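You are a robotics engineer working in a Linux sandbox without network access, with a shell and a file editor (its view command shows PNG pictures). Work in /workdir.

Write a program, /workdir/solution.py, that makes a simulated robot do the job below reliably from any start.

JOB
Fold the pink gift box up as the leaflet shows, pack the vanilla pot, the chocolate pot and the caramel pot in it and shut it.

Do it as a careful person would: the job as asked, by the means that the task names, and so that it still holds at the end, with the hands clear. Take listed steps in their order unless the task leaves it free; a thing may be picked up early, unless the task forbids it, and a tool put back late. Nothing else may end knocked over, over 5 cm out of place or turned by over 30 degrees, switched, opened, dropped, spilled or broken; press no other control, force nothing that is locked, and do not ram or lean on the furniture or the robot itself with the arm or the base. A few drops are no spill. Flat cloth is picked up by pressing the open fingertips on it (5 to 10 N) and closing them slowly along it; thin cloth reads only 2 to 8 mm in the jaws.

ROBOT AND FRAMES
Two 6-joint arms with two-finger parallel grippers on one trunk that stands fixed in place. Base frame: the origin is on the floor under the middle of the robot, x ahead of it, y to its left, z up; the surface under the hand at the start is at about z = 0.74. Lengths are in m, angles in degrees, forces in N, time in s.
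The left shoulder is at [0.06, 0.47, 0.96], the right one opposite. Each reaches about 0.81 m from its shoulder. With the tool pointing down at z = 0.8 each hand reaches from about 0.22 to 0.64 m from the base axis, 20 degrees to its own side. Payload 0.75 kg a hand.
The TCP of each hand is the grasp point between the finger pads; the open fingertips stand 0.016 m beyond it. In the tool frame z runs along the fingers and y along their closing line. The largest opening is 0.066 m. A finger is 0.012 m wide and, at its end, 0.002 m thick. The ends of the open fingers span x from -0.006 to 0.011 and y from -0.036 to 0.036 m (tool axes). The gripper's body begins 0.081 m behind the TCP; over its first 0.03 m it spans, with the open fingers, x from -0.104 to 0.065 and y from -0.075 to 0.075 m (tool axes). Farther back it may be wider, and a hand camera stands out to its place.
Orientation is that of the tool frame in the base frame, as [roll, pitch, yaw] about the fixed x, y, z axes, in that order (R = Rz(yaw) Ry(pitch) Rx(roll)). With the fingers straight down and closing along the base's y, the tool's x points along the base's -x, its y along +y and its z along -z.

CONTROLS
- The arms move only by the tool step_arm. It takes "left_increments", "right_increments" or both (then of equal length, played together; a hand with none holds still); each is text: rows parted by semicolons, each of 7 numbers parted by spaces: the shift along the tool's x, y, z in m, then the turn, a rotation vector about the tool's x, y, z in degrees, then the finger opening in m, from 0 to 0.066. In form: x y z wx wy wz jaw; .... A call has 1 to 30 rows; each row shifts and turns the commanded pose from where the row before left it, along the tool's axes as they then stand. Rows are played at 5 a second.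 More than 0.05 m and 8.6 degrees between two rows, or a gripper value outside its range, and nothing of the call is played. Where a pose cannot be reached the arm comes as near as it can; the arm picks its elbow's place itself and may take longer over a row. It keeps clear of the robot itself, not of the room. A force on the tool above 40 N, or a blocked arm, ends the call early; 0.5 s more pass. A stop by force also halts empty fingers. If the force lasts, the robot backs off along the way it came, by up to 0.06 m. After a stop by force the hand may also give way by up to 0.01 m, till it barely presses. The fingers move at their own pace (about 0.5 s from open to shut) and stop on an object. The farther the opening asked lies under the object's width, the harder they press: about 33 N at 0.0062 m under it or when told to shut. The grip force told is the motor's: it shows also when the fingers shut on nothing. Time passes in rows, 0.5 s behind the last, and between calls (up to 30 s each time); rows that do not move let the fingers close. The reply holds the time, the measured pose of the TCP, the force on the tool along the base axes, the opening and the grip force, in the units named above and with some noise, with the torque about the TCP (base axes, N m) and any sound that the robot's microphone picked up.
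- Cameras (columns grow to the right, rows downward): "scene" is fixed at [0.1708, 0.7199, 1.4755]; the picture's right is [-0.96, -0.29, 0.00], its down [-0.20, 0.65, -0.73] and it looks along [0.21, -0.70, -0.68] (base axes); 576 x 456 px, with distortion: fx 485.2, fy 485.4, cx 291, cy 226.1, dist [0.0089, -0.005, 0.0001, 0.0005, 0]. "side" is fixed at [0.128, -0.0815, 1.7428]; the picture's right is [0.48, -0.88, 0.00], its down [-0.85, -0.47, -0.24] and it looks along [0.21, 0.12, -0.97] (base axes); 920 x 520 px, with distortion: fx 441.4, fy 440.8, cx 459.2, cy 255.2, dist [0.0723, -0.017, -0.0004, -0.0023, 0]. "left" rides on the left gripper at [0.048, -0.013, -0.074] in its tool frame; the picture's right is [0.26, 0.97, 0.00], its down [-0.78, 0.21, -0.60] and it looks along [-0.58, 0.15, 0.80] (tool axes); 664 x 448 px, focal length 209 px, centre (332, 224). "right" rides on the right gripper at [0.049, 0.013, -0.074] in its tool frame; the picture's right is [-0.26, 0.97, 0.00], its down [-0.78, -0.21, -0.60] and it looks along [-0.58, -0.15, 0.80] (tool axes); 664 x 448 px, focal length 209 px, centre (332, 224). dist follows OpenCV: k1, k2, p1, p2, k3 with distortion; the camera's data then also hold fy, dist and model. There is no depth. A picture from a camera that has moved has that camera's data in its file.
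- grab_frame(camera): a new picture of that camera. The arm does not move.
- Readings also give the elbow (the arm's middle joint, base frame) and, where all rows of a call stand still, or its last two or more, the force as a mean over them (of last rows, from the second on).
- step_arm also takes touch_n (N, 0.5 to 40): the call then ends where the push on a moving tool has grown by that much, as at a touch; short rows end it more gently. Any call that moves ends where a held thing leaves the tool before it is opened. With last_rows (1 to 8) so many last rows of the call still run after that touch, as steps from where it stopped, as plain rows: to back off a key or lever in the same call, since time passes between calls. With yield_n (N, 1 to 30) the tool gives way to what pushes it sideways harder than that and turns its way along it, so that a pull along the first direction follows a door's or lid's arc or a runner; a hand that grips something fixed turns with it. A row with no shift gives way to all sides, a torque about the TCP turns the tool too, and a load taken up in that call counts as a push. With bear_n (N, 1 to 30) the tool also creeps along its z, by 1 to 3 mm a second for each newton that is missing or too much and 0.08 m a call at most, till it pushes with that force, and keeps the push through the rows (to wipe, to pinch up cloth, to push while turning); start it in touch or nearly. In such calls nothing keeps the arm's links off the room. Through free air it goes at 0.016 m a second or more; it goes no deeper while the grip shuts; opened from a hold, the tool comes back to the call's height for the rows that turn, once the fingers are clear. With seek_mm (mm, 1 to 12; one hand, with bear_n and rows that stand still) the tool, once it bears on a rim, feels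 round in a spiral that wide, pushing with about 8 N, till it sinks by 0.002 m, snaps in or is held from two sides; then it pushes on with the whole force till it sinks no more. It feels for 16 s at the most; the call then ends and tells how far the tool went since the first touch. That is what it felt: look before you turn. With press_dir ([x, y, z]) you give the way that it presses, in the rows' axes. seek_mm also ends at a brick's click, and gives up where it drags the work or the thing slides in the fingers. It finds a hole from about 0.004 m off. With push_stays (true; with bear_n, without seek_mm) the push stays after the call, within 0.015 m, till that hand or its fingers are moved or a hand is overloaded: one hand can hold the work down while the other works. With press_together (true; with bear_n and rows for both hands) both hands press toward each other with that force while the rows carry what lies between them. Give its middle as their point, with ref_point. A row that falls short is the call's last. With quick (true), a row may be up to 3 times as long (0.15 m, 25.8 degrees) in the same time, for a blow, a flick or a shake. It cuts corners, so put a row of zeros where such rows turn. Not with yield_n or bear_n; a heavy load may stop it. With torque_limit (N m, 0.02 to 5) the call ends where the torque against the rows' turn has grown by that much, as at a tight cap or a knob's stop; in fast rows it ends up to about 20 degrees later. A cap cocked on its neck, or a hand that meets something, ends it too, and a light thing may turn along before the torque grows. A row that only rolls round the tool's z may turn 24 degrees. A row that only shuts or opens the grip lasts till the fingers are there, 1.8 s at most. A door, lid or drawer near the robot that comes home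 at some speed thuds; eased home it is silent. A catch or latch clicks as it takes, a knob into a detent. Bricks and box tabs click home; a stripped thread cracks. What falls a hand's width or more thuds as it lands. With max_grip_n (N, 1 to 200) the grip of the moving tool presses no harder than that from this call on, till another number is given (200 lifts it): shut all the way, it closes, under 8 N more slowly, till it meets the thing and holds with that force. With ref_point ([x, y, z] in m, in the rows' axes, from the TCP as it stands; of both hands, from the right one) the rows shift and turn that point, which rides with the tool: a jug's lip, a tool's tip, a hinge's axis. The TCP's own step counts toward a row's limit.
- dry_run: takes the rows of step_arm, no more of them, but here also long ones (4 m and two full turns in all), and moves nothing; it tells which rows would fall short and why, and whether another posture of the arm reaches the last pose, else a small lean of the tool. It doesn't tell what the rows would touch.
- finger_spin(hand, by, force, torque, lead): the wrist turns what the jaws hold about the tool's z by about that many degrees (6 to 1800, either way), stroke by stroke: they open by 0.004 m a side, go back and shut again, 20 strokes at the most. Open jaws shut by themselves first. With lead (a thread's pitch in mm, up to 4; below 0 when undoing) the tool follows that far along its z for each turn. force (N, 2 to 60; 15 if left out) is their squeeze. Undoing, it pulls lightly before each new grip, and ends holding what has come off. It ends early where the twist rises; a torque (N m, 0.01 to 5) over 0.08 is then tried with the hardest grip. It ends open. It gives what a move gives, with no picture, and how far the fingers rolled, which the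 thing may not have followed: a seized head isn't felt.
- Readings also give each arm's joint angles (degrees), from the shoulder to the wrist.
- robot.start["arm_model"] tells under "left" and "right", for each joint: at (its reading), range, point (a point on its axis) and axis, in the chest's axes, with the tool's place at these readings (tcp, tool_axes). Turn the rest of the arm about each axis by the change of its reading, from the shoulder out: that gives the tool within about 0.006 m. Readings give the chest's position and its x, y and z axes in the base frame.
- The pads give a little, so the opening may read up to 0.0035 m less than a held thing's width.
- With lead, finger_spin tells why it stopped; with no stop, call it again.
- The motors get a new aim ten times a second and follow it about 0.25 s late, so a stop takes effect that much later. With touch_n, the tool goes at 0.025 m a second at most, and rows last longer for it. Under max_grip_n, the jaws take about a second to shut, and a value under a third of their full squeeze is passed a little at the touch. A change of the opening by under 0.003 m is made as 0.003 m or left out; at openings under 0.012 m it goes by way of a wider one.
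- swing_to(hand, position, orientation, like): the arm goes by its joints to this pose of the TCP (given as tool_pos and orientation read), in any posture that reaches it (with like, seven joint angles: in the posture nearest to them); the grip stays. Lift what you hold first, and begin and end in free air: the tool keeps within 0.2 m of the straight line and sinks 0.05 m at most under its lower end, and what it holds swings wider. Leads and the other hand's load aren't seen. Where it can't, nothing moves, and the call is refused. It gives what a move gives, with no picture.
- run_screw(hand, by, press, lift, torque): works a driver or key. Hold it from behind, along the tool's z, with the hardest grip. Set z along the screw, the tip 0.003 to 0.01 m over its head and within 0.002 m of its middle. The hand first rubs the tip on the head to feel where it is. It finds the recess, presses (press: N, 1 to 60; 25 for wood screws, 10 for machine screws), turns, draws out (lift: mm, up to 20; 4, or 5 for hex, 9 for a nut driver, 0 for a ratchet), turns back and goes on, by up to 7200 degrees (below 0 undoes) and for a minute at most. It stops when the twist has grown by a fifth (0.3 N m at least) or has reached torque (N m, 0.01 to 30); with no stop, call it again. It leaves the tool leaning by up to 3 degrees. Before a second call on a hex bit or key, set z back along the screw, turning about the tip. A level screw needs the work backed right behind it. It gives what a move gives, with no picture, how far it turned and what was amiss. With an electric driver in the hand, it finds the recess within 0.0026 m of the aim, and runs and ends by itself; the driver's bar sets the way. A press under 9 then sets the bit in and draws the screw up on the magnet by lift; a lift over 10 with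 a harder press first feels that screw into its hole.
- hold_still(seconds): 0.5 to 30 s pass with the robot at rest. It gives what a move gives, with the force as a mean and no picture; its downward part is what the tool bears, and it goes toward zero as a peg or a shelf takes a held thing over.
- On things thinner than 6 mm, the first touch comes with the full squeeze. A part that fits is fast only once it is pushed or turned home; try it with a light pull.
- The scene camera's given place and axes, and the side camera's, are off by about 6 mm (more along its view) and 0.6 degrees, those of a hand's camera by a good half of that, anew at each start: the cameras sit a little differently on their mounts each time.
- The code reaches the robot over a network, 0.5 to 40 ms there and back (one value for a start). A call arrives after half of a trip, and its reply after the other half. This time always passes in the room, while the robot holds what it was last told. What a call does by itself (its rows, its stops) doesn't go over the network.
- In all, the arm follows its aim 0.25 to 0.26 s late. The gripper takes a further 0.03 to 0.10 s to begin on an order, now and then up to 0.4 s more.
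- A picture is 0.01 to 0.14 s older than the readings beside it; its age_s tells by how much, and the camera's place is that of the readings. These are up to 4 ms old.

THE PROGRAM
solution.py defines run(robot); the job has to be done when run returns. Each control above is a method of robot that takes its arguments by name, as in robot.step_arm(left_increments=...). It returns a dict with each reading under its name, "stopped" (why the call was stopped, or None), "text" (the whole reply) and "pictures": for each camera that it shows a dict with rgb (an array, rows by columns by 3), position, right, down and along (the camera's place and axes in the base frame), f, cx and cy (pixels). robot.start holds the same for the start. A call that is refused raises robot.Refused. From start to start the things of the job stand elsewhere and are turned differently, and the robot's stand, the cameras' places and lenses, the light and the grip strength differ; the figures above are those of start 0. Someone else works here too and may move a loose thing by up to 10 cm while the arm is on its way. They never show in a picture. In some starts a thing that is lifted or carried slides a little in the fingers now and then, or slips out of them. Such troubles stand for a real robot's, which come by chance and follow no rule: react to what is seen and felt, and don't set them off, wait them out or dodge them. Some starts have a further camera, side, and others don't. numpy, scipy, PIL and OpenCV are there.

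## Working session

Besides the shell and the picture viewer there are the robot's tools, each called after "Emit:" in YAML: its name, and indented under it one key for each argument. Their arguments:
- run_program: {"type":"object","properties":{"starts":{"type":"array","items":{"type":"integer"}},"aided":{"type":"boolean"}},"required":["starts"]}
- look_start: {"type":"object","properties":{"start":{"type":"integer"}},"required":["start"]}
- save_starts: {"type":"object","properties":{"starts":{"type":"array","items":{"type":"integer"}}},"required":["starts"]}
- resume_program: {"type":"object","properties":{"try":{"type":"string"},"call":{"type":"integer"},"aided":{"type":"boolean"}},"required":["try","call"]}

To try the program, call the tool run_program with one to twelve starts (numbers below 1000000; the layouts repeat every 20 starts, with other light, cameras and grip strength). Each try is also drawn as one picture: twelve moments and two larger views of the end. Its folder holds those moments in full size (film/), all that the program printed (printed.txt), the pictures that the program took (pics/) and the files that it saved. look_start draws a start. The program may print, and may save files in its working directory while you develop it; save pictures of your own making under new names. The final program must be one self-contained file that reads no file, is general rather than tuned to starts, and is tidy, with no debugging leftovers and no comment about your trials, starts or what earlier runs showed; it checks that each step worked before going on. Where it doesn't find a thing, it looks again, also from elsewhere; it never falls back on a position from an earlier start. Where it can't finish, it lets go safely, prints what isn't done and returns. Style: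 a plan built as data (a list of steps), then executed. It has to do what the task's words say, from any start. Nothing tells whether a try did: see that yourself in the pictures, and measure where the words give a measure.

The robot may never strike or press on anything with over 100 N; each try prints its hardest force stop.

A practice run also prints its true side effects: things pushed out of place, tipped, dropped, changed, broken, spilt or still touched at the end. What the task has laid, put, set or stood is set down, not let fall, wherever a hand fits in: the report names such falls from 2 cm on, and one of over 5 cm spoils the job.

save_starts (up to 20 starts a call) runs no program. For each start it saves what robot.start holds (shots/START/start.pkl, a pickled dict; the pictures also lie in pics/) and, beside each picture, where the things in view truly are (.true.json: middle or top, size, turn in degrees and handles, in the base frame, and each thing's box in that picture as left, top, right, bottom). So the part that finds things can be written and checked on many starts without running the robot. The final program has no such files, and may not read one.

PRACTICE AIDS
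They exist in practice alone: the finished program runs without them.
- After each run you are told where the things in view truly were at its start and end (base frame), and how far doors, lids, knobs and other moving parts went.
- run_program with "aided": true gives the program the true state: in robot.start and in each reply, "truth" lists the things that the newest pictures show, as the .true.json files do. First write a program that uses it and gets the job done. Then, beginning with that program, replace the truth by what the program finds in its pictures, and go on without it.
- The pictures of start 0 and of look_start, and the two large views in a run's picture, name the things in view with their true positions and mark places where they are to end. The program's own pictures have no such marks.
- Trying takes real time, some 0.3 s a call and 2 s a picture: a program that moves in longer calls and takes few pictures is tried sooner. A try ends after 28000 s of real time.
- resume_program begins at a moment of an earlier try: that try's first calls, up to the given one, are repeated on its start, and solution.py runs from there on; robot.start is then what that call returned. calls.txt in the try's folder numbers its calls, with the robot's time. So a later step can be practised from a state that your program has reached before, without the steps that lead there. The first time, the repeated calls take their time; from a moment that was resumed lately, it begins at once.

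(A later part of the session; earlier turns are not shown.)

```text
truly, parts that move: pink gift box back wall turns from 90 (shut) to 0 (open) degrees: -0 at the start, -0.1 to 146.3 on the way, 89.2 at the end; pink gift box left back ear turns from 90 (shut) to 0 (open) degrees: 0 at the start, -12 to 146.9 on the way, 89.4 at the end; pink gift box left outer wall turns from 90 (shut) to 0 (open) degrees: -0 at the start, -0.2 to 90.5 on the way, 89.5 at the end; pink gift box front wall turns from 90 (shut) to 0 (open) degrees: 0 at the start, 0 to 148.6 on the way, 89.4 at the end; pink gift box lid turns from 90 (shut) to 0 (open) degrees: -0 at the start, -71 to 6.9 on the way, -42.2 at the end; pink gift box left wall top turns from 90 (shut) to 0 (open) degrees: -0 at the start, -1.5 to 92.1 on the way, 91.4 at the end; pink gift box left front ear turns from 90 (shut) to 0 (open) degrees: -0 at the start, -26.4 to 145.8 on the way, 89.4 at the end; pink gift box left lid wing turns from 90 (shut) to 0 (open) degrees: 0 at the start, 0 to 39.9 on the way, 12.4 at the end
  start the front wall: the flap has slipped out of the nip
  start the front wall: the flap has slipped out of the nip

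start 66: the program ran to its end; ended at 1231 s after 500 calls; force stops 1, the hardest at 40 N; side effects: none; picture: runs/105_start66/film.png
truly, at the start (base frame, m): pink gift box middle [0.35, 0.162, 0.741], turned -108.0 degrees; vanilla pot middle [0.341, -0.185, 0.771], turned -87.0 degrees; pink gift box inside top [0.354, 0.161, 0.742], turned -108.0 degrees; chocolate pot middle [0.428, -0.161, 0.771], turned -75.0 degrees; caramel pot middle [0.515, -0.138, 0.771], turned -63.0 degrees; pink gift box front wall middle [0.276, 0.187, 0.741], turned to 0.0 degrees (shut 90.0, open 0.0); pot board middle [0.428, -0.161, 0.745], turned -75.0 degrees; pink gift box back wall middle [0.425, 0.138, 0.741], turned to -0.0 degrees (shut 90.0, open 0.0); pink gift box right outer wall middle [0.308, 0.035, 0.741], turned to -0.0 degrees (shut 90.0, open 0.0); pink gift box right inner wall middle [0.289, -0.022, 0.741], turned to -0.0 degrees (shut 90.0, open 0.0); pink gift box right front ear middle [0.237, 0.067, 0.741], turned to -0.0 degrees (shut 90.0, open 0.0); pink gift box right back ear middle [0.384, 0.019, 0.741], turned to 0.0 degrees (shut 90.0, open 0.0); pink gift box right wall top middle [0.299, 0.006, 0.741], turned to -0.0 degrees (shut 90.0, open 0.0); pink gift box left outer wall middle [0.392, 0.29, 0.741], turned to -0.0 degrees (shut 90.0, open 0.0); pink gift box left front ear middle [0.316, 0.306, 0.741], turned to -0.0 degrees (shut 90.0, open 0.0); pink gift box lid middle [0.499, 0.113, 0.741], turned to -0.0 degrees (shut 90.0, open 0.0)
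truly, at the end (base frame, m): pink gift box middle [0.347, 0.087, 0.741], turned -88.0 degrees; vanilla pot middle [0.346, 0.149, 0.763], turned 141.0 degrees; pink gift box inside top [0.351, 0.087, 0.742], turned -88.0 degrees; chocolate pot middle [0.364, 0.037, 0.766], turned 86.0 degrees; caramel pot middle [0.515, -0.138, 0.771], turned -63.0 degrees; pink gift box right wall top middle [0.35, -0.016, 0.797], turned to 95.0 degrees (shut 90.0, open 0.0); pink gift box right lid wing middle [0.437, -0.028, 0.835], turned to 0.1 degrees (shut 90.0, open 0.0); pink gift box right front ear middle [0.321, -0.017, 0.768], turned to 89.4 degrees (shut 90.0, open 0.0); pink gift box right outer wall middle [0.35, -0.019, 0.769], turned to 89.5 degrees (shut 90.0, open 0.0); pink gift box right inner wall middle [0.35, -0.014, 0.769], turned to 84.2 degrees (shut 90.0, open 0.0); pink gift box left lid wing middle [0.426, 0.208, 0.838], turned to 12.9 degrees (shut 90.0, open 0.0); pot board middle [0.428, -0.161, 0.745], turned -75.0 degrees; pink gift box right back ear middle [0.38, -0.015, 0.768], turned to 89.4 degrees (shut 90.0, open 0.0); pink gift box left wall top middle [0.344, 0.191, 0.797], turned to 86.9 degrees (shut 90.0, open 0.0); pink gift box left outer wall middle [0.344, 0.193, 0.769], turned to 89.5 degrees (shut 90.0, open 0.0); pink gift box left front ear middle [0.315, 0.19, 0.768], turned to 89.4 degrees (shut 90.0, open 0.0)
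truly, parts that move: pink gift box front wall turns from 90 (shut) to 0 (open) degrees: 0 at the start, 0 to 147.4 on the way, 89.3 at the end; pink gift box back wall turns from 90 (shut) to 0 (open) degrees: -0 at the start, -0.1 to 146 on the way, 89.2 at the end; pink gift box right outer wall turns from 90 (shut) to 0 (open) degrees: -0 at the start, -0.2 to 90.5 on the way, 89.5 at the end; pink gift box right inner wall turns from 90 (shut) to 0 (open) degrees: -0 at the start, -0 to 107 on the way, 84.2 at the end; pink gift box right front ear turns from 90 (shut) to 0 (open) degrees: -0 at the start, -22.7 to 153.2 on the way, 89.4 at the end; pink gift box right back ear turns from 90 (shut) to 0 (open) degrees: 0 at the start, -1.3 to 150.3 on the way, 89.4 at the end; pink gift box right wall top turns from 90 (shut) to 0 (open) degrees: -0 at the start, -2.1 to 103.7 on the way, 95 at the end; pink gift box left outer wall turns from 90 (shut) to 0 (open) degrees: -0 at the start, -0.2 to 90.5 on the way, 89.5 at the end
  start the left wing: the flap has slipped out of the nip
  start the right end: stopped in row 2 (left hand): the force on the tool passed its limit at 40 N (the readings are from after the stop); the commanded pose is now the measured one
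  lock the right end wall: the double wall is not between the fingers
  lock the right end wall: the double wall is not between the fingers
  pack the chocolate pot: the right hand cannot reach there
  pack the chocolate pot: the right hand cannot reach there
  pack the chocolate pot: the right hand cannot reach there
  pack the chocolate pot: the right hand cannot reach there
  pack the chocolate pot: the right hand cannot reach there
  pack the chocolate pot: the right hand cannot reach there
```

```bash
cd /workdir/runs; for s in 47 54 55 58 59 60 61 62 63 64 65 66; do echo "--- $s"; grep -E "^(TOPPLE|GROOVE|STOOD)|^SEARCH 2|>>|FAILED|Traceback" 105_start$s/out.txt | sed -n '/TOPPLE/,$p' | cut -c1-150 | sed 's/ | [^|]* | [^|]*$//' ; done
```

```text
--- 47
TOPPLED vanilla heading 110
SEARCH 2 views 2s true [ 350. -278.  761.] yaw -83 tilt 0 laid 110 | 0.61 [ 4. -1.  7.] h-27 r90
GROOVE h-27 0.009
GROOVE h153 0.009
TOPPLED chocolate heading 46
SEARCH 2 views 2s true [ 365. -284.  764.] yaw 137 tilt 89 laid 46 | 0.50 [6. 1. 1.] h46 r0
GROOVE h46 0.264
GROOVE h226 0.005
STOOD chocolate 
TOPPLED caramel heading -9
SEARCH 2 views 1s true [ 337. -196.  774.] yaw -100 tilt 89 laid -9 | 0.85 [8. 2. 0.] h169 r0
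GROOVE h169 -0.011
GROOVE h349 0.124
STOOD caramel 
--- 54
TOPPLED vanilla heading -61
SEARCH 2 views 2s true [ 457. -306.  764.] yaw 33 tilt 89 laid -61 | 0.65 [-1. -0.  3.] h117 r0
GROOVE h117 -0.002
GROOVE h297 0.075
STOOD vanilla 
TOPPLED chocolate heading 178
TOPPLED caramel heading 77
SEARCH 2 views 2s true [ 279. -217.  764.] yaw 170 tilt 89 laid 77 | 0.86 [-0.  1.  1.] h80 r0
GROOVE h80 0.286
GROOVE h260 0.001
STOOD caramel 
--- 55
TOPPLED vanilla heading -172
SEARCH 2 views 2s true [344.  32. 766.] yaw -81 tilt 89 laid -172 | 0.70 [-3. -1. -1.] h6 r0
GROOVE h6 0.002
GROOVE h186 0.065
STOOD vanilla 
>>   pack the vanilla pot: stopped in row 6 (right hand): the held thing left the tool; the commanded pose is now the measured one
SEARCH 2 views 2s true [343.  26. 766.] yaw -83 tilt 89 laid -172 | 0.71 [-3. -1. -2.] h3 r0
GROOVE h3 -0.002
GROOVE h183 0.060
STOOD vanilla 
TOPPLED chocolate heading 173
SEARCH 2 views 2s true [333.  59. 766.] yaw 81 tilt 89 laid 173 | 0.57 [-7. -1. -1.] h-9 r0
GROOVE h-9 -0.001
GROOVE h171 0.046
STOOD chocolate 
TOPPLED caramel heading -43
SEARCH 2 views 1s true [ 512. -270.  764.] yaw -143 tilt 89 laid -43 | 0.78 [-2.  0.  0.] h129 r0
GROOVE h129 0.004
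GROOVE h309 0.131
STOOD caramel 
>>   pack the caramel pot: stopped in row 9 (right hand): the held thing left the tool; the commanded pose is now the measured one
SEARCH 2 views 2s true [338.  11. 766.] yaw 180 tilt 89 laid -43 | 0.68 [-3. -1. -1.] h89 r0
GROOVE h89 0.377
GROOVE h269 -0.003
STOOD caramel 
--- 58
TOPPLED vanilla heading -177
SEARCH 2 views 2s true [347.  68. 766.] yaw 56 tilt 89 laid -177 | 0.83 [-5.  3. -1.] h3 r0
GROOVE h3 0.003
GROOVE h183 0.126
STOOD vanilla 
TOPPLED chocolate heading 4
SEARCH 2 views 2s true [ 429. -192.  774.] yaw -87 tilt 89 laid 4 | 0.65 [-2.  4. -1.] h3 r0
GROOVE h3 0.333
GROOVE h183 0.021
STOOD chocolate 
>>   pack the chocolate pot: stopped in row 6 (right hand): the held thing left the tool; the commanded pose is now the measured one
>>   pack the chocolate pot: stopped in row 5 (right hand): the held thing left the tool; the commanded pose is now the measured one
TOPPLED caramel heading -125
SEARCH 2 views 2s true [ 320. -273.  764.] yaw -33 tilt 89 laid -125 | 0.71 [-0.  2. -1.] h54 r0
GROOVE h54 0.002
GROOVE h234 0.128
STOOD caramel 
--- 59
TOPPLED vanilla heading -61
SEARCH 2 views 2s true [ 524. -253.  764.] yaw -152 tilt 89 laid -61 | 0.70 [-6.  1.  1.] h120 r0
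GROOVE h120 0.002
GROOVE h300 0.092
STOOD vanilla 
>>   pack the vanilla pot: stopped in row 7 (right hand): the held thing left the tool; the commanded pose is now the measured one
TOPPLED chocolate heading 162
SEARCH 2 views 2s true [335.  49. 766.] yaw -103 tilt 89 laid 162 | 0.60 [-6.  1. -2.] h163 r0
GROOVE h163 0.183
GROOVE h343 0.005
STOOD chocolate 
TOPPLE TROUBLE no drop
--- 60
TOPPLED vanilla heading -177
>>   pack the vanilla pot: the box is not in sight
SEARCH 2 views 2s true [344.  93. 766.] yaw -83 tilt 89 laid -177 | 0.77 [-0. -2.  3.] h3 r0
GROOVE h3 0.000
GROOVE h183 0.105
STOOD vanilla 
>>   pack the vanilla pot: the right hand cannot reach there
>>   pack the vanilla pot: the right hand cannot reach there
>>   pack the vanilla pot: the right hand cannot reach there
>>   pack the vanilla pot: the right hand cannot reach there
>>   pack the vanilla pot: the right hand cannot reach there
== FAILED 20 pack the vanilla pot
--- 61
TOPPLE TROUBLE stopped in row 4 (right hand): the held thing left the tool; the commanded pose is now the measured one
TOPPLED chocolate heading 177
SEARCH 2 views 2s true [367.  39. 766.] yaw 85 tilt 89 laid 177 | 0.75 [-6. -1. -1.] h-3 r0
GROOVE h-3 0.004
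GROOVE h177 0.025
STOOD chocolate 
TOPPLED caramel heading -97
SEARCH 2 views 2s true [ 507. -144.  774.] yaw 169 tilt 89 laid -97 | 0.86 [-3. -2. -1.] h83 r0
GROOVE h83 0.003
GROOVE h263 0.062
STOOD caramel 
--- 62
TOPPLED vanilla heading -68
SEARCH 2 views 2s true [ 449. -270.  764.] yaw -162 tilt 89 laid -68 | 0.65 [-1. -2.  1.] h111 r0
GROOVE h111 0.002
GROOVE h291 0.012
STOOD vanilla 
TOPPLE TROUBLE stopped in row 4 (right hand): the held thing left the tool; the commanded pose is now the measured one
TOPPLED caramel heading 123
SEARCH 2 views 2s true [ 482. -222.  764.] yaw 29 tilt 89 laid 123 | 0.80 [-3. -0. -2.] h123 r0
GROOVE h123 0.202
GROOVE h303 0.000
STOOD caramel 
--- 63
TOPPLED vanilla heading 164
SEARCH 2 views 2s true [344.  37. 766.] yaw 72 tilt 89 laid 164 | 0.88 [1. 3. 2.] h163 r0
GROOVE h163 0.067
GROOVE h343 0.013
STOOD vanilla 
TOPPLED chocolate heading -179
SEARCH 2 views 2s true [334.  57. 766.] yaw 88 tilt 89 laid -179 | 0.65 [ 2.  2. -2.] h0 r0
GROOVE h0 0.021
GROOVE h180 0.103
STOOD chocolate 
TOPPLE TROUBLE no drop
--- 64
TOPPLE TROUBLE no drop
TOPPLED chocolate heading 177
>>   pack the chocolate pot: the box is not in sight
SEARCH 2 views 2s true [355.  16. 766.] yaw -82 tilt 89 laid 177 | 0.55 [ 7.  4. -6.] h-6 r0
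GROOVE h-6 0.172
GROOVE h174 0.051
STOOD chocolate 
>>   pack the chocolate pot: the chocolate pot is not between the fingers
SEARCH 2 views 2s true [362.  13. 766.] yaw 78 tilt 89 laid 177 | 0.57 [-2.  3.  1.] h-9 r0
GROOVE h-9 0.059
GROOVE h171 0.152
STOOD chocolate 
TOPPLE TROUBLE no drop
--- 65
TOPPLE TROUBLE stopped in row 9 (right hand): the force on the tool passed its limit at 44 N (the readings are from after the stop); the commanded pos
TOPPLED chocolate heading -70
SEARCH 2 views 2s true [ 483. -100.  764.] yaw 153 tilt 89 laid -70 | 0.73 [ 1. -2. -1.] h106 r0
GROOVE h106 0.000
GROOVE h286 0.074
STOOD chocolate 
TOPPLED caramel heading 113
SEARCH 2 views 2s true [ 293. -226.  774.] yaw 21 tilt 88 laid 113 | 0.79 [-2. -1. -1.] h115 r0
GROOVE h115 0.149
GROOVE h295 0.020
STOOD caramel 
--- 66
TOPPLED vanilla heading -102
SEARCH 2 views 2s true [ 317. -102.  764.] yaw -8 tilt 89 laid -102 | 0.70 [-5.  1.  0.] h77 r0
GROOVE h77 0.003
GROOVE h257 0.039
STOOD vanilla 
TOPPLED chocolate heading 177
>>   pack the chocolate pot: the right hand cannot reach there
>>   pack the chocolate pot: the right hand cannot reach there
>>   pack the chocolate pot: the right hand cannot reach there
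>>   pack the chocolate pot: the right hand cannot reach there
>>   pack the chocolate pot: the right hand cannot reach there
>>   pack the chocolate pot: the right hand cannot reach there
== FAILED 21 pack the chocolate pot
```

```bash
cd /workdir/runs; for s in 47 54 55 58 59 60 61 62 63 64 65 66; do echo "--- $s $(grep -oE '(van|cho|car) [-0-9,]+ t[0-9]+' 105_start$s/out.txt | tac | sort -s -u -k1,1 | tr '\n' ' ') boxes: $(sed -n '/STEP 15/,$p' 105_start$s/out.txt | grep -oE '^== STEP [0-9]+|box [-0-9,]+ [-0-9]+ t[0-9]+' | awk '/STEP/{printf "%s [%s] ",last,$3;last=""} /^box/{last=$2" "$3} END{print last}')"; done; echo; sed -n '/STEP 20/,$p' 105_start60/out.txt | cut -c1-190 | head -70
```

```text
--- 47 car 341,2,763 t0 cho 342,60,763 t0 van 344,120,763 t0  boxes:  [15] 342,71,741 -91 [16] 335,66,742 -94 [17] 335,68,742 -94 [18] 342,76,741 -98 [19] 341,62,741 -91 [20]  [21]  [22] 
--- 54 car 357,37,763 t0 cho 355,91,763 t0 van 357,156,763 t0  boxes:  [15] 349,69,741 -92 [16] 346,66,741 -92 [17] 346,67,743 -92 [18] 345,70,741 -91 [19]  [20] 343,70,741 -93 [21] 354,93,741 -89 [22] 
--- 55 car 341,21,764 t1 cho 342,78,763 t0 van 341,137,763 t0  boxes:  [15] 346,68,742 -91 [16] 339,63,741 -93 [17] 338,65,743 -92 [18] 340,68,741 -93 [19]  [20] 341,77,741 -90 [21]  [22] 
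--- 58 car 338,10,764 t1 cho 341,71,763 t0 van 344,126,763 t1  boxes:  [15] 352,66,742 -91 [16] 340,61,741 -92 [17] 340,63,742 -92 [18] 343,67,741 -92 [19]  [20] 340,68,741 -93 [21]  [22] 
--- 59 car 346,15,763 t0 cho 349,74,763 t0 van 355,134,763 t1  boxes:  [15] 353,69,741 -91 [16] 352,66,741 -93 [17] 352,67,742 -92 [18] 351,72,741 -93 [19]  [20] 347,72,741 -94 [21]  [22] 
--- 60 car 467,-141,771 t0 cho 379,-161,771 t0 van 297,-181,771 t0  boxes:  [15] 347,67,741 -91 [16] 338,64,741 -92 [17] 339,65,742 -92 [18] 335,68,742 -92 [19]  [20] 343,130,741 -91
--- 61 car 350,25,763 t0 cho 349,87,763 t0 van 349,144,763 t0  boxes:  [15] 350,70,742 -91 [16] 349,66,742 -91 [17] 348,68,741 -91 [18] 347,70,741 -92 [19]  [20] 345,71,741 -92 [21] 348,83,741 -89 [22] 
--- 62 car 345,14,764 t1 cho 348,72,763 t0 van 350,130,763 t0  boxes:  [15] 351,71,741 -91 [16] 348,67,742 -91 [17] 348,69,742 -91 [18] 348,71,741 -91 [19]  [20]  [21]  [22] 
--- 63 car 338,13,763 t0 cho 339,71,763 t0 van 340,130,763 t0  boxes:  [15] 345,66,741 -91 [16] 341,62,742 -91 [17] 341,64,741 -91 [18] 339,68,741 -91 [19]  [20] 335,69,741 -93 [21] 337,70,741 -91 [22] 
--- 64 car 342,1,763 t0 cho 338,58,763 t0 van 336,128,763 t0  boxes:  [15] 350,64,741 -92 [16] 341,60,741 -93 [17] 341,62,743 -92 [18] 338,68,741 -92 [19]  [20] 336,68,741 -92 [21] 334,58,741 -87 [22] 
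--- 65 car 338,14,763 t0 cho 337,73,763 t0 van 335,132,763 t1  boxes:  [15] 346,69,743 -89 [16] 337,67,741 -89 [17] 337,68,741 -89 [18] 335,72,741 -89 [19]  [20]  [21]  [22] 
--- 66 car 515,-138,771 t0 cho 364,39,766 t89 van 347,151,763 t0  boxes:  [15] 352,67,741 -92 [16] 346,59,742 -91 [17] 347,60,741 -91 [18] 347,64,742 -91 [19]  [20]  [21] 347,88,741 -88

== STEP 20 pack the vanilla pot @ 319 37:46
320  l -321,-45,160 e2.0,-1.0,-0.6 j65.9/0 | 
321 hover_over:217 r 128,-2,123 e0.9,-0.6,-1.0 j16.0/0 | box 331,69,741 -94 t0
322 hover_over:217 r 245,-27,107 e0.8,-0.5,-0.1 j65.9/0 | 
323 look sight_pots:63 r 240/244 err 3,-4,-0.6 | 
324 hover_over:217 r 248,-22,77 e-0.2,-1.8,-1.4 j65.9/0 | 
325 look sight_pots:63 r 244/246 err 2,-5,-0.8 | 
326  r 293,-1,70 e1.1,-1.6,-0.2 j65.9/0 | 
327  r 245,-25,25 e0.6,-1.4,0.6 j65.9/0 | 
328  r 245,-25,25 e-0.2,0.4,-0.3 j65.9/0 | 
329  r 245,-25,25 e-0.2,0.4,-0.3 j47.2/23 | 
330  r 245,-25,115 e-1.2,-0.5,-1.3 j47.2/23 | van 291,-181,861 t0
331  r -28,18,114 e-0.4,-4.0,-1.7 j47.2/23 | box 343,130,741 -91 t0 van 344,91,860 t80
332  r -28,18,44 e0.7,1.3,-1.0 j47.2/23 | van 349,90,791 t80
333  r -28,18,24 e0.4,1.3,0.5 j47.2/23 | van 349,90,772 t80
334  r -28,18,24 e-1.0,1.2,1.3 j65.9/0 | van 344,93,766 t89
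335  r -28,18,114 e0.2,0.3,0.6 j65.9/0 | 
TOPPLED vanilla heading -177
338 hover_over:217 r -28,17,104 e-0.7,-0.3,1.5 j65.9/0 | 
>>   pack the vanilla pot: the box is not in sight
342 let_go:43 r 215,-5,180 e-2.0,0.9,1.4 j65.9/0 | 
345 look carry_out:60 l 75/75 r 37/37 s 116/118 err 1,-2,-0.9 L -38(-39) lw 14(13) | 
346 hover_over:217 r 36,9,104 e-1.6,2.5,1.7 j65.9/0 | 
347 look sight_pots:63 r 88/116 err 2,-1,-0.8 | 
348 hover_over:217 r 37,9,154 e0.9,1.8,-1.5 j65.9/0 | 
349 look sight_pots:63 r 114/128 err 2,-1,-0.9 | 
350 hover_over:217 r 38,9,204 e1.2,0.7,0.7 j65.9/0 | 
351 look sight_pots:63 r 131/136 err 2,-0,-1.1 | 
352 view_from:144 r 170,90,230 e1.5,2.8,-1.1 j65.9/0 | 
353 look view_from:145 r 90/112 err 2,-1,-0.8 | 
354 view_from:144 r 300,90,230 e0.6,0.2,0.7 j65.9/0 | 
355 look view_from:145 r 69/87 err 3,-2,-1.1 | 
356 view_from:144 r 300,-30,230 e2.3,-1.2,0.6 j65.9/0 | 
357 look view_from:145 r 80/85 err 3,-2,-1.0 | 
358 view_from:144 r 170,-30,230 e0.1,0.6,-0.5 j65.9/0 | 
359 look view_from:145 r 141/161 err 2,-1,-0.9 | 
SEARCH 4 views 7s true [344.  93. 766.] yaw -83 tilt 89 laid -177 | 0.61 [ 2. -3. -1.] h3 r0 | 0.41 [ 9. -2. -6.] h89 r0 | 0.35 [ 1. -3. -1.] h-12 r90
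360 view_from:144 r 41,-22,100 e-0.4,-2.9,1.6 j65.9/0 | 
361 look view_from:145 r 111/137 err 2,-1,-0.9 | 
362 view_from:144 r 36,28,100 e-1.5,0.4,0.7 j65.9/0 q3=26 | 
363 look view_from:145 r 81/85 err 2,-0,-0.8 | 
SEARCH 2 views 2s true [344.  93. 766.] yaw -83 tilt 89 laid -177 | 0.77 [-0. -2.  3.] h3 r0 | 0.54 [ 2. -4.  8.] h94 r0 | 0.49 [ 1. -4.  2.] h9 r90
GROOVE h3 0.000
GROOVE h183 0.105
364 stand_up:187 r 38,5,80 e-1.1,-1.3,-0.4 j65.9/0 q3=26 | 
365 grip_pot:235 r 38,5,45 e0.9,-0.5,-0.1 j65.9/0 | 
366 grip_pot:236 r 38,5,20 e2.6,-0.4,-1.8 j65.9/0 | 
367 grip_pot:236 r 38,5,20 e1.8,-1.0,-1.8 j65.9/0 | 
368 grip_pot:239 r 38,5,20 e1.1,-0.5,-2.1 j46.8/23 | 
369 stand_up:189 r 38,5,90 e1.0,-0.9,-4.0 j46.8/23 | van 344,92,834 t89
370 stand_up:191 r 304,-40,89 e-1.9,2.0,-0.2 j46.8/23 | van 298,-175,834 t11
371 stand_up:193 r 304,-40,41 e1.1,-0.8,0.5 j46.8/22 | van 296,-178,787 t11
372 stand_up:194 r 304,-40,27 e-2.0,0.5,2.1 j46.8/23 F7,-5,12 | van 297,-175,775 t10
373 stand_up:195 r 304,-40,89 e-0.7,-2.1,-3.0 j61.6/0 | van 297,-179,771 t0
STOOD vanilla 
374 hover_over:217 r 307,-40,107 e-2.5,1.2,1.9 j65.9/0 | 
375 look sight_pots:63 r 213/229 err 2,-4,-0.9 | 
376 hover_over:217 r 305,-38,77 e-0.4,-1.9,0.4 j65.9/0 | 
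377 look sight_pots:63 r 245/250 err 2,-5,-0.9 | 
378 grip_pot:235 r 304,-38,62 e0.5,-0.4,0.4 j65.9/0 | 
379 grip_pot:236 r 304,-38,37 e0.7,-0.7,-1.2 j65.9/0 | 
380 grip_pot:236 r 304,-38,37 e1.2,-1.2,-1.4 j65.9/0 | 
381 grip_pot:239 r 304,-38,37 e-1.1,1.3,0.7 j47.6/23 | 
382 carry_pot:247 r 304,-38,98 e-0.0,-0.6,0.1 j47.6/23 | van 297,-180,834 t1
MISS 166.7 carry_pot:248
383 carry_pot:247 r 304,-39,98 e-1.1,0.6,-0.5 j47.6/23 | 
384 carry_pot:248 r 304,-38,98 e-3.1,0.7,0.2 j47.6/22 | van 298,-177,833 t1
385 look carry_pot:250 r 152/153 err 2,-5,-0.7 | 
386 carry_pot:256 r 304,-38,89 e-0.6,-0.1,-1.1 j47.6/23 | van 298,-180,822 t1
387 carry_pot:256 r 304,-38,89 e1.4,-1.8,-0.6 j47.6/23 | 
```

```bash
cd /workdir/runs; sed -n '/TOPPLED chocolate/,$p' 105_start66/out.txt | cut -c1-190 | head -30; echo; sed -n '/TOPPLED chocolate/,/STEP 22/p' 105_start54/out.txt | cut -c1-190 | head -20; echo;  sed -n '/TOPPLED chocolate/,/STEP 22/p' 105_start64/out.txt | cut -c1-190 | head -45
```

```text
TOPPLED chocolate heading 177
478 hover_over:217 r 22,20,103 e-0.2,-2.3,0.5 j65.9/0 | 
481 look sight_pots:63 r 28/246 l 0/53 s 25/147 err -6,-22,-1.6 lt 92(87) | 
>>   pack the chocolate pot: the right hand cannot reach there
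482 let_go:43 r 215,-32,180 e-3.0,-2.6,0.4 j65.9/0 | 
485 look carry_out:60 l 49/55 r 108/110 s 70/72 err -6,3,0.3 L -40(-41) lt 92(87) lw 11(13) | 
>>   pack the chocolate pot: the right hand cannot reach there
488 look carry_out:60 l 49/55 r 110/112 s 69/71 err -6,3,0.4 L -40(-41) lt 92(87) lw 11(13) | 
>>   pack the chocolate pot: the right hand cannot reach there
491 look carry_out:60 l 49/55 r 110/112 s 68/70 err -6,3,0.4 L -40(-41) lt 92(87) lw 11(13) | 
>>   pack the chocolate pot: the right hand cannot reach there
494 look carry_out:60 l 49/55 r 112/114 s 69/70 err -6,3,0.4 L -40(-41) lt 91(87) lw 11(13) | 
>>   pack the chocolate pot: the right hand cannot reach there
497 look carry_out:60 l 50/55 r 112/114 s 70/71 err -6,3,0.4 L -41(-41) lt 91(87) lw 11(13) | 
>>   pack the chocolate pot: the right hand cannot reach there
500 look carry_out:60 l 50/55 r 111/113 s 70/71 err -6,3,0.4 L -40(-41) lt 91(87) lw 11(13) | 
pots cho -25,114,-3 car -5,2,1 van -6,-23,-0
== FAILED 21 pack the chocolate pot

TOPPLED chocolate heading 178
402 hover_over:217 r 16,20,103 e0.2,0.1,2.1 j65.5/0 | 
405 look sight_pots:63 r 107/128 l 73/75 s 130/130 err 1,2,0.6 | 
406 hover_over:217 r 46,23,68 e2.2,3.2,0.9 j65.5/0 | 
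407 look sight_pots:63 r 79/84 err -0,2,0.3 | 
408 grip_pot:235 r 46,25,53 e2.3,1.6,-2.4 j65.5/0 | 
409 grip_pot:236 r 46,25,28 e0.9,0.1,-1.9 j65.5/0 | 
410 grip_pot:236 r 46,25,28 e-0.2,-1.0,-0.8 j65.5/0 | 
411 grip_pot:239 r 46,25,28 e-0.4,0.4,2.5 j47.6/24 | 
412 carry_pot:247 r 46,25,98 e-0.9,0.1,2.8 j47.6/24 | cho 377,48,834 t0
413 carry_pot:248 r -2,1,98 e-0.3,-0.8,2.2 j47.6/24 | cho 354,92,833 t1
414 look carry_pot:250 r 39/39 err -0,2,0.1 | 
415 carry_pot:256 r -2,1,84 e1.0,0.3,-1.7 j47.6/24 | cho 355,91,815 t1
416 carry_pot:256 r -2,1,84 e0.2,-0.1,-2.0 j47.6/23 | 
417 carry_pot:257 r -2,1,64 e0.1,0.9,1.4 j47.6/24 | cho 356,92,798 t1
418 carry_pot:258 r -2,1,42 e-0.6,-0.2,0.1 j47.6/24 | cho 354,92,775 t1
419 carry_pot:259 r -2,1,30 e0.2,0.2,0.3 j47.6/24 F-7,5,11 | cho 355,91,763 t0
420 carry_pot:262 r -2,1,30 e-0.0,-0.1,0.7 j56.4/0 | 
421 carry_pot:263 r -2,1,115 e-1.1,1.6,2.4 j56.4/0 | 
422 look sight_pots:63 r 71/72 err 0,2,-0.0 | 

TOPPLED chocolate heading 177
350 hover_over:217 r 36,22,103 e0.8,1.6,-1.1 j65.8/0 | 
>>   pack the chocolate pot: the box is not in sight
354 let_go:43 r 220,-22,180 e0.7,-0.2,1.0 j65.8/0 | 
357 look carry_out:60 l 47/53 r 83/86 s 61/61 err -0,4,0.3 L -38(-38) lw 11(13) | 
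358 hover_over:217 r 46,24,103 e-0.2,-1.1,-1.1 j65.8/0 | 
359 look sight_pots:63 r 88/94 err -1,4,0.5 | 
360 hover_over:217 r 47,25,153 e0.9,-0.6,-2.7 j65.8/0 | 
361 look sight_pots:63 r 111/119 err -1,4,0.4 | 
362 hover_over:217 r 47,25,203 e0.2,0.8,1.7 j65.8/0 | 
363 look sight_pots:63 r 125/138 err -1,4,0.4 | 
364 view_from:144 r 40,-30,230 e-1.6,0.4,-1.1 j65.8/0 | 
365 look view_from:145 r 166/197 err -1,4,0.3 | 
366 view_from:144 r 170,90,230 e5.7,-0.7,-0.9 j65.8/0 | 
367 look view_from:145 r 120/129 err 0,3,0.7 | 
368 view_from:144 r 300,90,230 e-0.8,1.1,-0.8 j65.8/0 | 
369 look view_from:145 r 83/89 err 1,2,0.9 | 
370 view_from:144 r 300,-30,230 e2.9,3.1,-1.4 j65.8/0 | 
371 look view_from:145 r 92/105 err 0,2,0.5 | 
372 view_from:144 r 170,-30,230 e-2.9,-3.0,4.1 j65.8/0 | 
373 look view_from:145 r 192/218 err -0,3,0.4 | 
SEARCH 5 views 10s true [355.  16. 766.] yaw -82 tilt 89 laid 177 | 0.39 [ 9.  3. -4.] h-3 r0 | 0.34 [ 9. -1. -3.] h83 r0 | 0.31 [-26. 133.  -6.] h-27 r90
374 view_from:144 r 52,-21,97 e-0.5,-2.0,-1.3 j65.8/0 | 
375 look view_from:145 r 147/177 err -0,4,0.3 | 
376 view_from:144 r 63,53,97 e0.5,-2.0,-1.7 j65.8/0 | 
377 look view_from:145 r 71/76 err -0,4,0.7 | 
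SEARCH 2 views 2s true [355.  16. 766.] yaw -82 tilt 89 laid 177 | 0.55 [ 7.  4. -6.] h-6 r0 | 0.44 [-1.  2. -2.] h83 r0 | 0.30 [ 6.  0. -6.] h9 r90
GROOVE h-6 0.172
GROOVE h174 0.051
379 stand_up:187 r 60,27,71 e0.2,1.2,-1.0 j65.8/0 | 
380 grip_pot:235 r 60,27,36 e-1.5,-0.2,3.1 j65.5/0 | 
381 grip_pot:236 r 60,27,11 e-3.6,-1.8,3.1 j65.3/0 | box 331,64,741 -86 t0 cho 356,15,766 t89 van 332,134,763 t0
382 grip_pot:236 r 60,27,11 e0.2,-2.1,-4.9 j65.8/0 | box 334,58,741 -87 t0 cho 358,10,766 t89 van 336,128,763 t0
383 grip_pot:239 r 60,27,11 e4.3,-0.1,-1.8 j43.7/23 | cho 360,12,769 t89 L=-40
STOOD chocolate 
>>   pack the chocolate pot: the chocolate pot is not between the fingers
384 let_go:43 r 63,27,79 e-1.1,1.9,2.1 j59.8/0 | cho 362,13,766 t89
385 let_go:43 r 224,-42,181 e3.9,0.8,-1.9 j65.8/0 | 
388 look carry_out:60 l 48/57 r 100/102 s 65/65 err -1,4,0.6 L -41(-40) lw 11(13) | 
389 hover_over:217 r 43,28,96 e-0.1,0.6,2.4 j65.8/0 | 
390 look sight_pots:63 r 92/96 err -1,4,0.6 | 
391 hover_over:217 r 43,28,146 e0.1,-0.3,4.5 j65.8/0 | 
392 look sight_pots:63 r 112/117 err -1,4,0.6 | 
393 hover_over:217 r 43,28,196 e2.0,0.2,-0.1 j65.8/0 | 
394 look sight_pots:63 r 131/132 err -1,4,0.6 | 
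```

```bash
cd /workdir/runs; sed -n '/STEP 18/,/STEP 19/p' 105_start47/out.txt | cut -c1-200 | head -48; echo;  sed -n '/STEP 15/,/STEP 17/p' 105_start66/out.txt | cut -c1-200 | sed -n '14,75p'
```

```text
== STEP 18 lock the left end wall @ 321 38:24
322 roll_over:86 l -195,-8,122 e1.6,1.5,-0.3 j0.0/18 | 
323 roll_over:89 l -195,-8,72 e-0.0,-0.7,0.9 j0.0/18 | 
324 roll_over:89 l -130,-8,90 e0.5,-0.6,-0.1 j0.0/18 | lbe=88 li=29 lo=65
325 roll_over:89 l -112,-8,71 e-0.5,0.1,-0.4 j45.1/0 | li=45 lo=77 lt=9
326 roll_over:89 l -93,-8,53 e-1.0,2.1,2.8 j46.3/0 | li=65 lo=89 lt=13
327 roll_over:89 l -88,-8,41 e0.8,0.2,0.2 j38.4/0 | lbe=90 lfe=90 li=107 lt=10
328 roll_over:93 l -103,-8,45 e3.1,-0.1,-1.2 j11.8/7 | box 335,68,744 -94 t1 li=140 lo=90 lt=19
329 roll_over:93 l -104,-8,45 e1.4,-0.7,-1.0 j5.8/19 | li=130 lt=46
330 lock_end:140 r 103,-24,69 e0.7,-2.1,0.5 j21.4/0 | box 336,70,747 -94 t0 li=126 lt=53
331 lock_end:140 r 104,-0,158 e-0.6,-0.0,0.0 j0.0/18 | 
332 lock_end:140 r 104,-0,71 e1.3,0.1,-2.7 j0.0/18 | 
333 lock_end:140 r 104,-0,58 e1.6,-0.6,-1.6 j0.0/18 F-2,2,16 | box 335,72,744 -94 t2
335 look lock_end:141 l 46/62 r 41/58 err 7,-2,-0.4 li 130(126) | 
336 press_strip:111 l -103,-9,45 e-0.2,-0.1,-1.9 j5.3/17 F9,5,-4 | 
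337 press_strip:112 l -98,9,55 e-5.9,3.3,-0.9 j57.1/1 F0,0,3 | box 338,73,746 -96 t3
338 press_strip:115 l -98,9,48 e-7.2,4.7,-3.9 j57.6/2 F-1,2,7 | box 337,72,741 -97 t0
339 press_strip:118 l -99,9,47 e-6.1,4.5,-2.7 j57.6/2 F2,2,11 | 
340 press_strip:119 l -99,9,46 e-6.2,4.7,-1.8 j57.6/2 F2,3,17 | 
341 press_strip:119 l -99,9,46 e-6.2,4.8,-1.8 j57.6/2 F-0,3,26 | 
342 press_strip:119 l -99,9,46 e-6.2,4.9,-1.8 j57.6/2 F-2,2,29 | 
343 press_strip:119 l -99,9,46 e-6.2,4.8,-2.0 j58.1/4 F-2,3,31 | li=125 lt=55
344 press_strip:119 l -99,9,46 e-6.5,4.5,-2.3 j58.3/4 F1,4,35 | 
345 press_strip:118 l -100,9,47 e-5.3,5.1,-3.2 j58.3/4 F10,8,4 | lt=53
346 press_strip:119 l -100,9,46 e-5.4,5.2,-2.2 j58.3/4 F5,7,14 | 
347 press_strip:119 l -100,9,46 e-5.4,5.3,-2.2 j58.3/4 F4,7,23 | 
348 press_strip:119 l -100,9,46 e-5.5,5.3,-2.2 j58.3/3 F1,5,28 | 
349 press_strip:119 l -100,9,46 e-5.6,5.2,-2.2 j58.3/4 F0,7,32 | 
350 press_strip:118 l -98,9,47 e-7.5,4.8,-2.8 j58.3/4 F5,6,3 | li=126
351 press_strip:119 l -98,9,46 e-7.9,4.4,-2.4 j58.3/3 F-4,2,15 | 
352 press_strip:119 l -98,9,46 e-8.0,4.5,-2.4 j58.3/4 F-2,4,23 | 
353 press_strip:119 l -98,9,46 e-8.0,4.5,-2.4 j58.3/3 F-4,3,31 | 
354 press_strip:119 l -98,9,46 e-8.0,4.4,-2.6 j58.3/3 F-6,2,32 | li=124 lt=55
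355 press_strip:120 l -96,8,55 e-7.6,4.5,-2.9 j58.1/3 | box 336,72,745 -97 t2 li=126 lt=54 rbe=90
356 press_strip:122 l -104,3,57 e1.3,0.7,-0.7 j61.9/1 | box 336,72,742 -97 t0 li=100 lo=86 lt=36
357 lock_end:146 l -85,-25,117 e1.5,-2.4,-3.7 j66.0/0 | lbe=87 lfe=88 li=75 lo=52 lt=31
>>   lock the left end wall: the tab has not clicked
358 let_go:43 l -317,-56,160 e1.7,1.2,-0.8 j66.0/0 | 
359 let_go:43 r 127,-9,122 e-1.0,1.7,1.3 j16.1/0 | 
360 let_go:43 r 222,-15,180 e1.2,-0.4,1.0 j65.5/0 | 
363 look carry_out:60 l 77/80 r 93/93 s 177/179 err 6,1,-0.3 L -37(-37) lfe 91(88) lbe 92(87) lo 51(52) lt 35(31) li 72(75) lw 13(14) | 
364 clamp_end:31 r 103,-0,95 e-2.8,-3.9,-0.8 j65.5/0 | 
365 look clamp_end:31 r 99/115 err 6,1,0.4 | 
366 clamp_end:33 r 103,-0,20 e0.7,2.0,0.4 j29.5/0 | 
367 clamp_end:34 r 103,-0,3 e1.9,0.8,-0.4 j11.3/0 F1,1,9 | 
368 clamp_end:35 r 103,-0,2 e0.5,1.0,1.2 j5.3/25 F-1,0,19 | 
369 roll_over:86 l -144,-8,107 e1.9,-0.5,-0.8 j60.0/0 | 
370 roll_over:89 l -144,-8,57 e-0.7,0.8,0.2 j60.0/0 | 

259 raise_end:61 r 184,0,40 e-2.6,-1.4,0.3 j1.1/22 | ri=50 ro=7 rt=5
260 raise_end:66 r 116,-0,100 e1.4,-1.2,-1.7 j1.1/23 | lo=2 ri=16 ro=76 rt=-2
261 raise_end:68 l 21,15,7 e-6.1,2.2,0.7 j1.1/21 F-6,-5,8 r 244,16,98 e2.7,-1.1,-5.9 j1.1/22 F-9,4,-1 | box 352,67,741 -92 t0 lbe=94 lfe=92 ri=26 ro=65 rt=-0
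262 raise_end:69 l -109,17,8 e-0.4,-0.3,-0.4 j1.1/22 F1,1,17 | 
264 raise_end:71 r 154,-0,84 e0.1,0.7,-0.3 j40.0/0 | lbe=92 ri=35 ro=36
265 raise_end:72 r 162,-8,122 e0.1,0.7,0.1 j56.2/0 | F=87
266 raise_end:73 r 163,-7,122 e0.7,-1.3,-0.8 j65.9/0 | 
268 look raise_end:73 r 119/133 s 149/151 err -6,2,0.4 ro 39(36) ri 29(35) | 
== STEP 16 lock the right end wall @ 268 32:22
269 lock_end:133 l -102,16,6 e0.1,0.1,0.6 j1.1/22 F1,1,0 | 
270 roll_over:86 r 195,0,122 e-0.3,0.1,-0.3 j0.0/17 | 
271 roll_over:89 r 195,-0,72 e0.7,0.3,1.5 j0.0/17 | 
272 roll_over:89 r 130,-0,90 e1.1,-0.5,-0.8 j0.0/17 | ri=43 ro=58 rt=3
273 roll_over:89 r 112,-0,71 e-2.5,0.2,3.8 j44.4/0 | ri=59 ro=69 rt=7
274 roll_over:89 r 93,-0,53 e-12.6,1.7,21.9 j44.0/0 | box 354,70,741 -91 t0 ri=44 ro=90 rt=38
275 roll_over:89 r 88,-0,41 e-11.7,9.0,22.2 j40.3/0 | ri=36 rt=72
276 roll_over:93 r 103,-0,45 e-5.8,4.2,10.6 j9.6/0 | box 349,65,741 -91 t0 lfe=90 rfe=89 ri=45 rt=100
277 roll_over:93 r 104,-0,45 e-4.3,4.4,9.9 j0.0/18 | box 350,67,741 -92 t0 rbe=95 rfe=92 rt=104
278 lock_end:146 r 101,-18,121 e-0.4,-0.1,-0.5 j59.6/0 | box 355,65,742 -90 t0 rfe=89 ri=37 rt=58
>>   lock the right end wall: the double wall is not between the fingers
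279 let_go:43 r 220,-30,180 e-1.9,-0.7,-0.9 j65.5/0 | 
280 let_go:43 l -99,-3,75 e-1.3,-1.3,-1.4 j17.0/0 | B=80 lbe=86
282 let_go:43 l -319,-45,160 e0.6,-0.9,0.2 j65.9/0 | rbe=89 ro=51
285 look carry_out:60 l 119/122 r 195/204 s 113/114 err -6,3,0.2 F 87(87) B 80(80) L -39(-40) lfe 90(89) lbe 88(86) li 25(25) lw 10(13) rfe 90(89) rbe 90(89) ro 49(51) rt 26!!(58) ri 70!!(37) | 
286 stand_wall:232 l -104,20,110 e-0.1,0.1,0.9 j65.9/0 | 
287 look stand_wall:232 l 83/95 err -6,2,-0.0 B 81(80) lbe 88(86) ri 72!!(37) | 
288 stand_wall:235 l -104,20,15 e0.9,0.6,0.8 j31.8/0 | 
289 stand_wall:235 l -103,20,15 e-0.2,-0.4,-0.7 j31.8/0 | 
290 stand_wall:236 l -103,20,15 e-0.7,-1.5,-0.9 j1.1/22 | lbe=90
291 stand_wall:237 l -103,18,7 e-1.0,1.5,0.3 j1.1/22 F2,3,2 | box 356,67,741 -91 t0 B=92
292 stand_wall:240 l -104,19,7 e0.0,-0.1,-0.5 j1.1/22 F-0,-2,18 | 
293 lock_end:133 l -104,19,7 e-0.1,0.1,0.7 j1.1/22 F3,2,1 | 
294 roll_over:86 r 144,0,107 e1.5,-0.8,-4.7 j59.6/0 | 
295 roll_over:89 r 144,0,57 e0.2,0.9,1.7 j59.6/0 | 
296 roll_over:89 r 92,-0,60 e1.5,0.7,-0.1 j53.6/1 | ro=78
297 roll_over:89 r 88,-0,41 e-1.2,-0.2,0.1 j40.7/0 | ri=55 ro=87 rt=64
298 TEXT ['stopped in row 6 (right hand): the held thing left the tool; the commanded pose is now the measured one']
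300 roll_over:93 r 103,-0,45 e0.1,-1.8,1.2 j9.2/19 | box 354,63,745 -90 t2 ri=81 ro=89 rt=88
301 roll_over:93 r 104,-0,45 e-1.4,-0.3,0.6 j9.2/19 | 
303 lock_end:146 r 103,-22,112 e-1.4,-2.2,-0.3 j65.9/0 | box 355,63,741 -90 t0 ri=46 ro=51 rt=58
>>   lock the right end wall: the double wall is not between the fingers
304 let_go:43 r 218,-39,181 e-0.1,-1.1,-0.2 j65.9/0 | 
305 let_go:43 l -101,-3,75 e-0.1,0.4,-1.4 j17.0/0 | B=80 lbe=86
307 let_go:43 l -322,-39,161 e1.1,1.9,0.2 j65.5/0 | 
310 look carry_out:60 l 99/103 r 187/193 s 94/96 err -6,3,0.5 F 87(87) B 81(80) L -41(-40) lfe 90(89) lbe 88(86) li 25(25) lw 9(13) rfe 89(89) rbe 90(89) ro 49(51) rt 27!!(58) ri 75!!(46) | 
311 stand_wall:232 l -104,20,110 e0.5,-0.6,-1.9 j65.5/0 | 
312 look stand_wall:232 l 120/125 err -6,2,0.3 B 81(80) lbe 88(86) lw 9(13) rt 27!!(58) | 
313 stand_wall:235 l -104,20,15 e-2.6,-1.0,-0.3 j31.4/0 | 
314 stand_wall:235 l -103,20,15 e-0.8,-0.7,-1.4 j31.4/0 | 
315 stand_wall:236 l -103,20,15 e0.2,0.3,-0.8 j1.1/22 | lbe=90
316 stand_wall:237 l -103,18,7 e0.4,0.1,0.1 j1.1/23 F4,4,1 | B=92
317 stand_wall:240 l -103,18,7 e0.2,-0.2,-0.5 j1.1/22 F-2,0,17 | 
318 lock_end:133 l -103,18,6 e-0.0,0.2,0.4 j1.1/22 F-3,-1,0 | 
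319 roll_over:86 r 144,0,107 e1.6,-0.1,-2.1 j59.9/0 | 
320 roll_over:89 r 144,0,57 e-0.9,-2.9,-2.8 j59.9/0 | box 355,61,741 -90 t0
321 roll_over:89 r 92,-0,60 e-1.6,2.4,3.4 j54.0/0 | ro=86
322 roll_over:89 r 88,-0,41 e-0.8,-0.4,1.6 j38.5/0 | box 354,63,742 -91 t1 lbe=93 ri=53 ro=89 rt=64
323 roll_over:93 r 103,-0,45 e-1.2,-0.0,-0.8 j8.1/17 | box 354,62,744 -91 t1 rfe=91 ri=94 rt=78
324 roll_over:93 r 104,-0,45 e-0.3,-0.9,-0.3 j8.1/17 | box 353,60,744 -91 t1
326 lock_end:140 l -100,-3,75 e2.6,1.0,0.5 j17.0/0 | lbe=86 ri=98 rt=76
328 lock_end:140 l -140,-0,102 e1.6,0.6,0.9 j0.0/17 | ri=102 rt=74
329 lock_end:140 l -140,-0,16 e0.7,0.1,0.5 j0.0/17 | 
```

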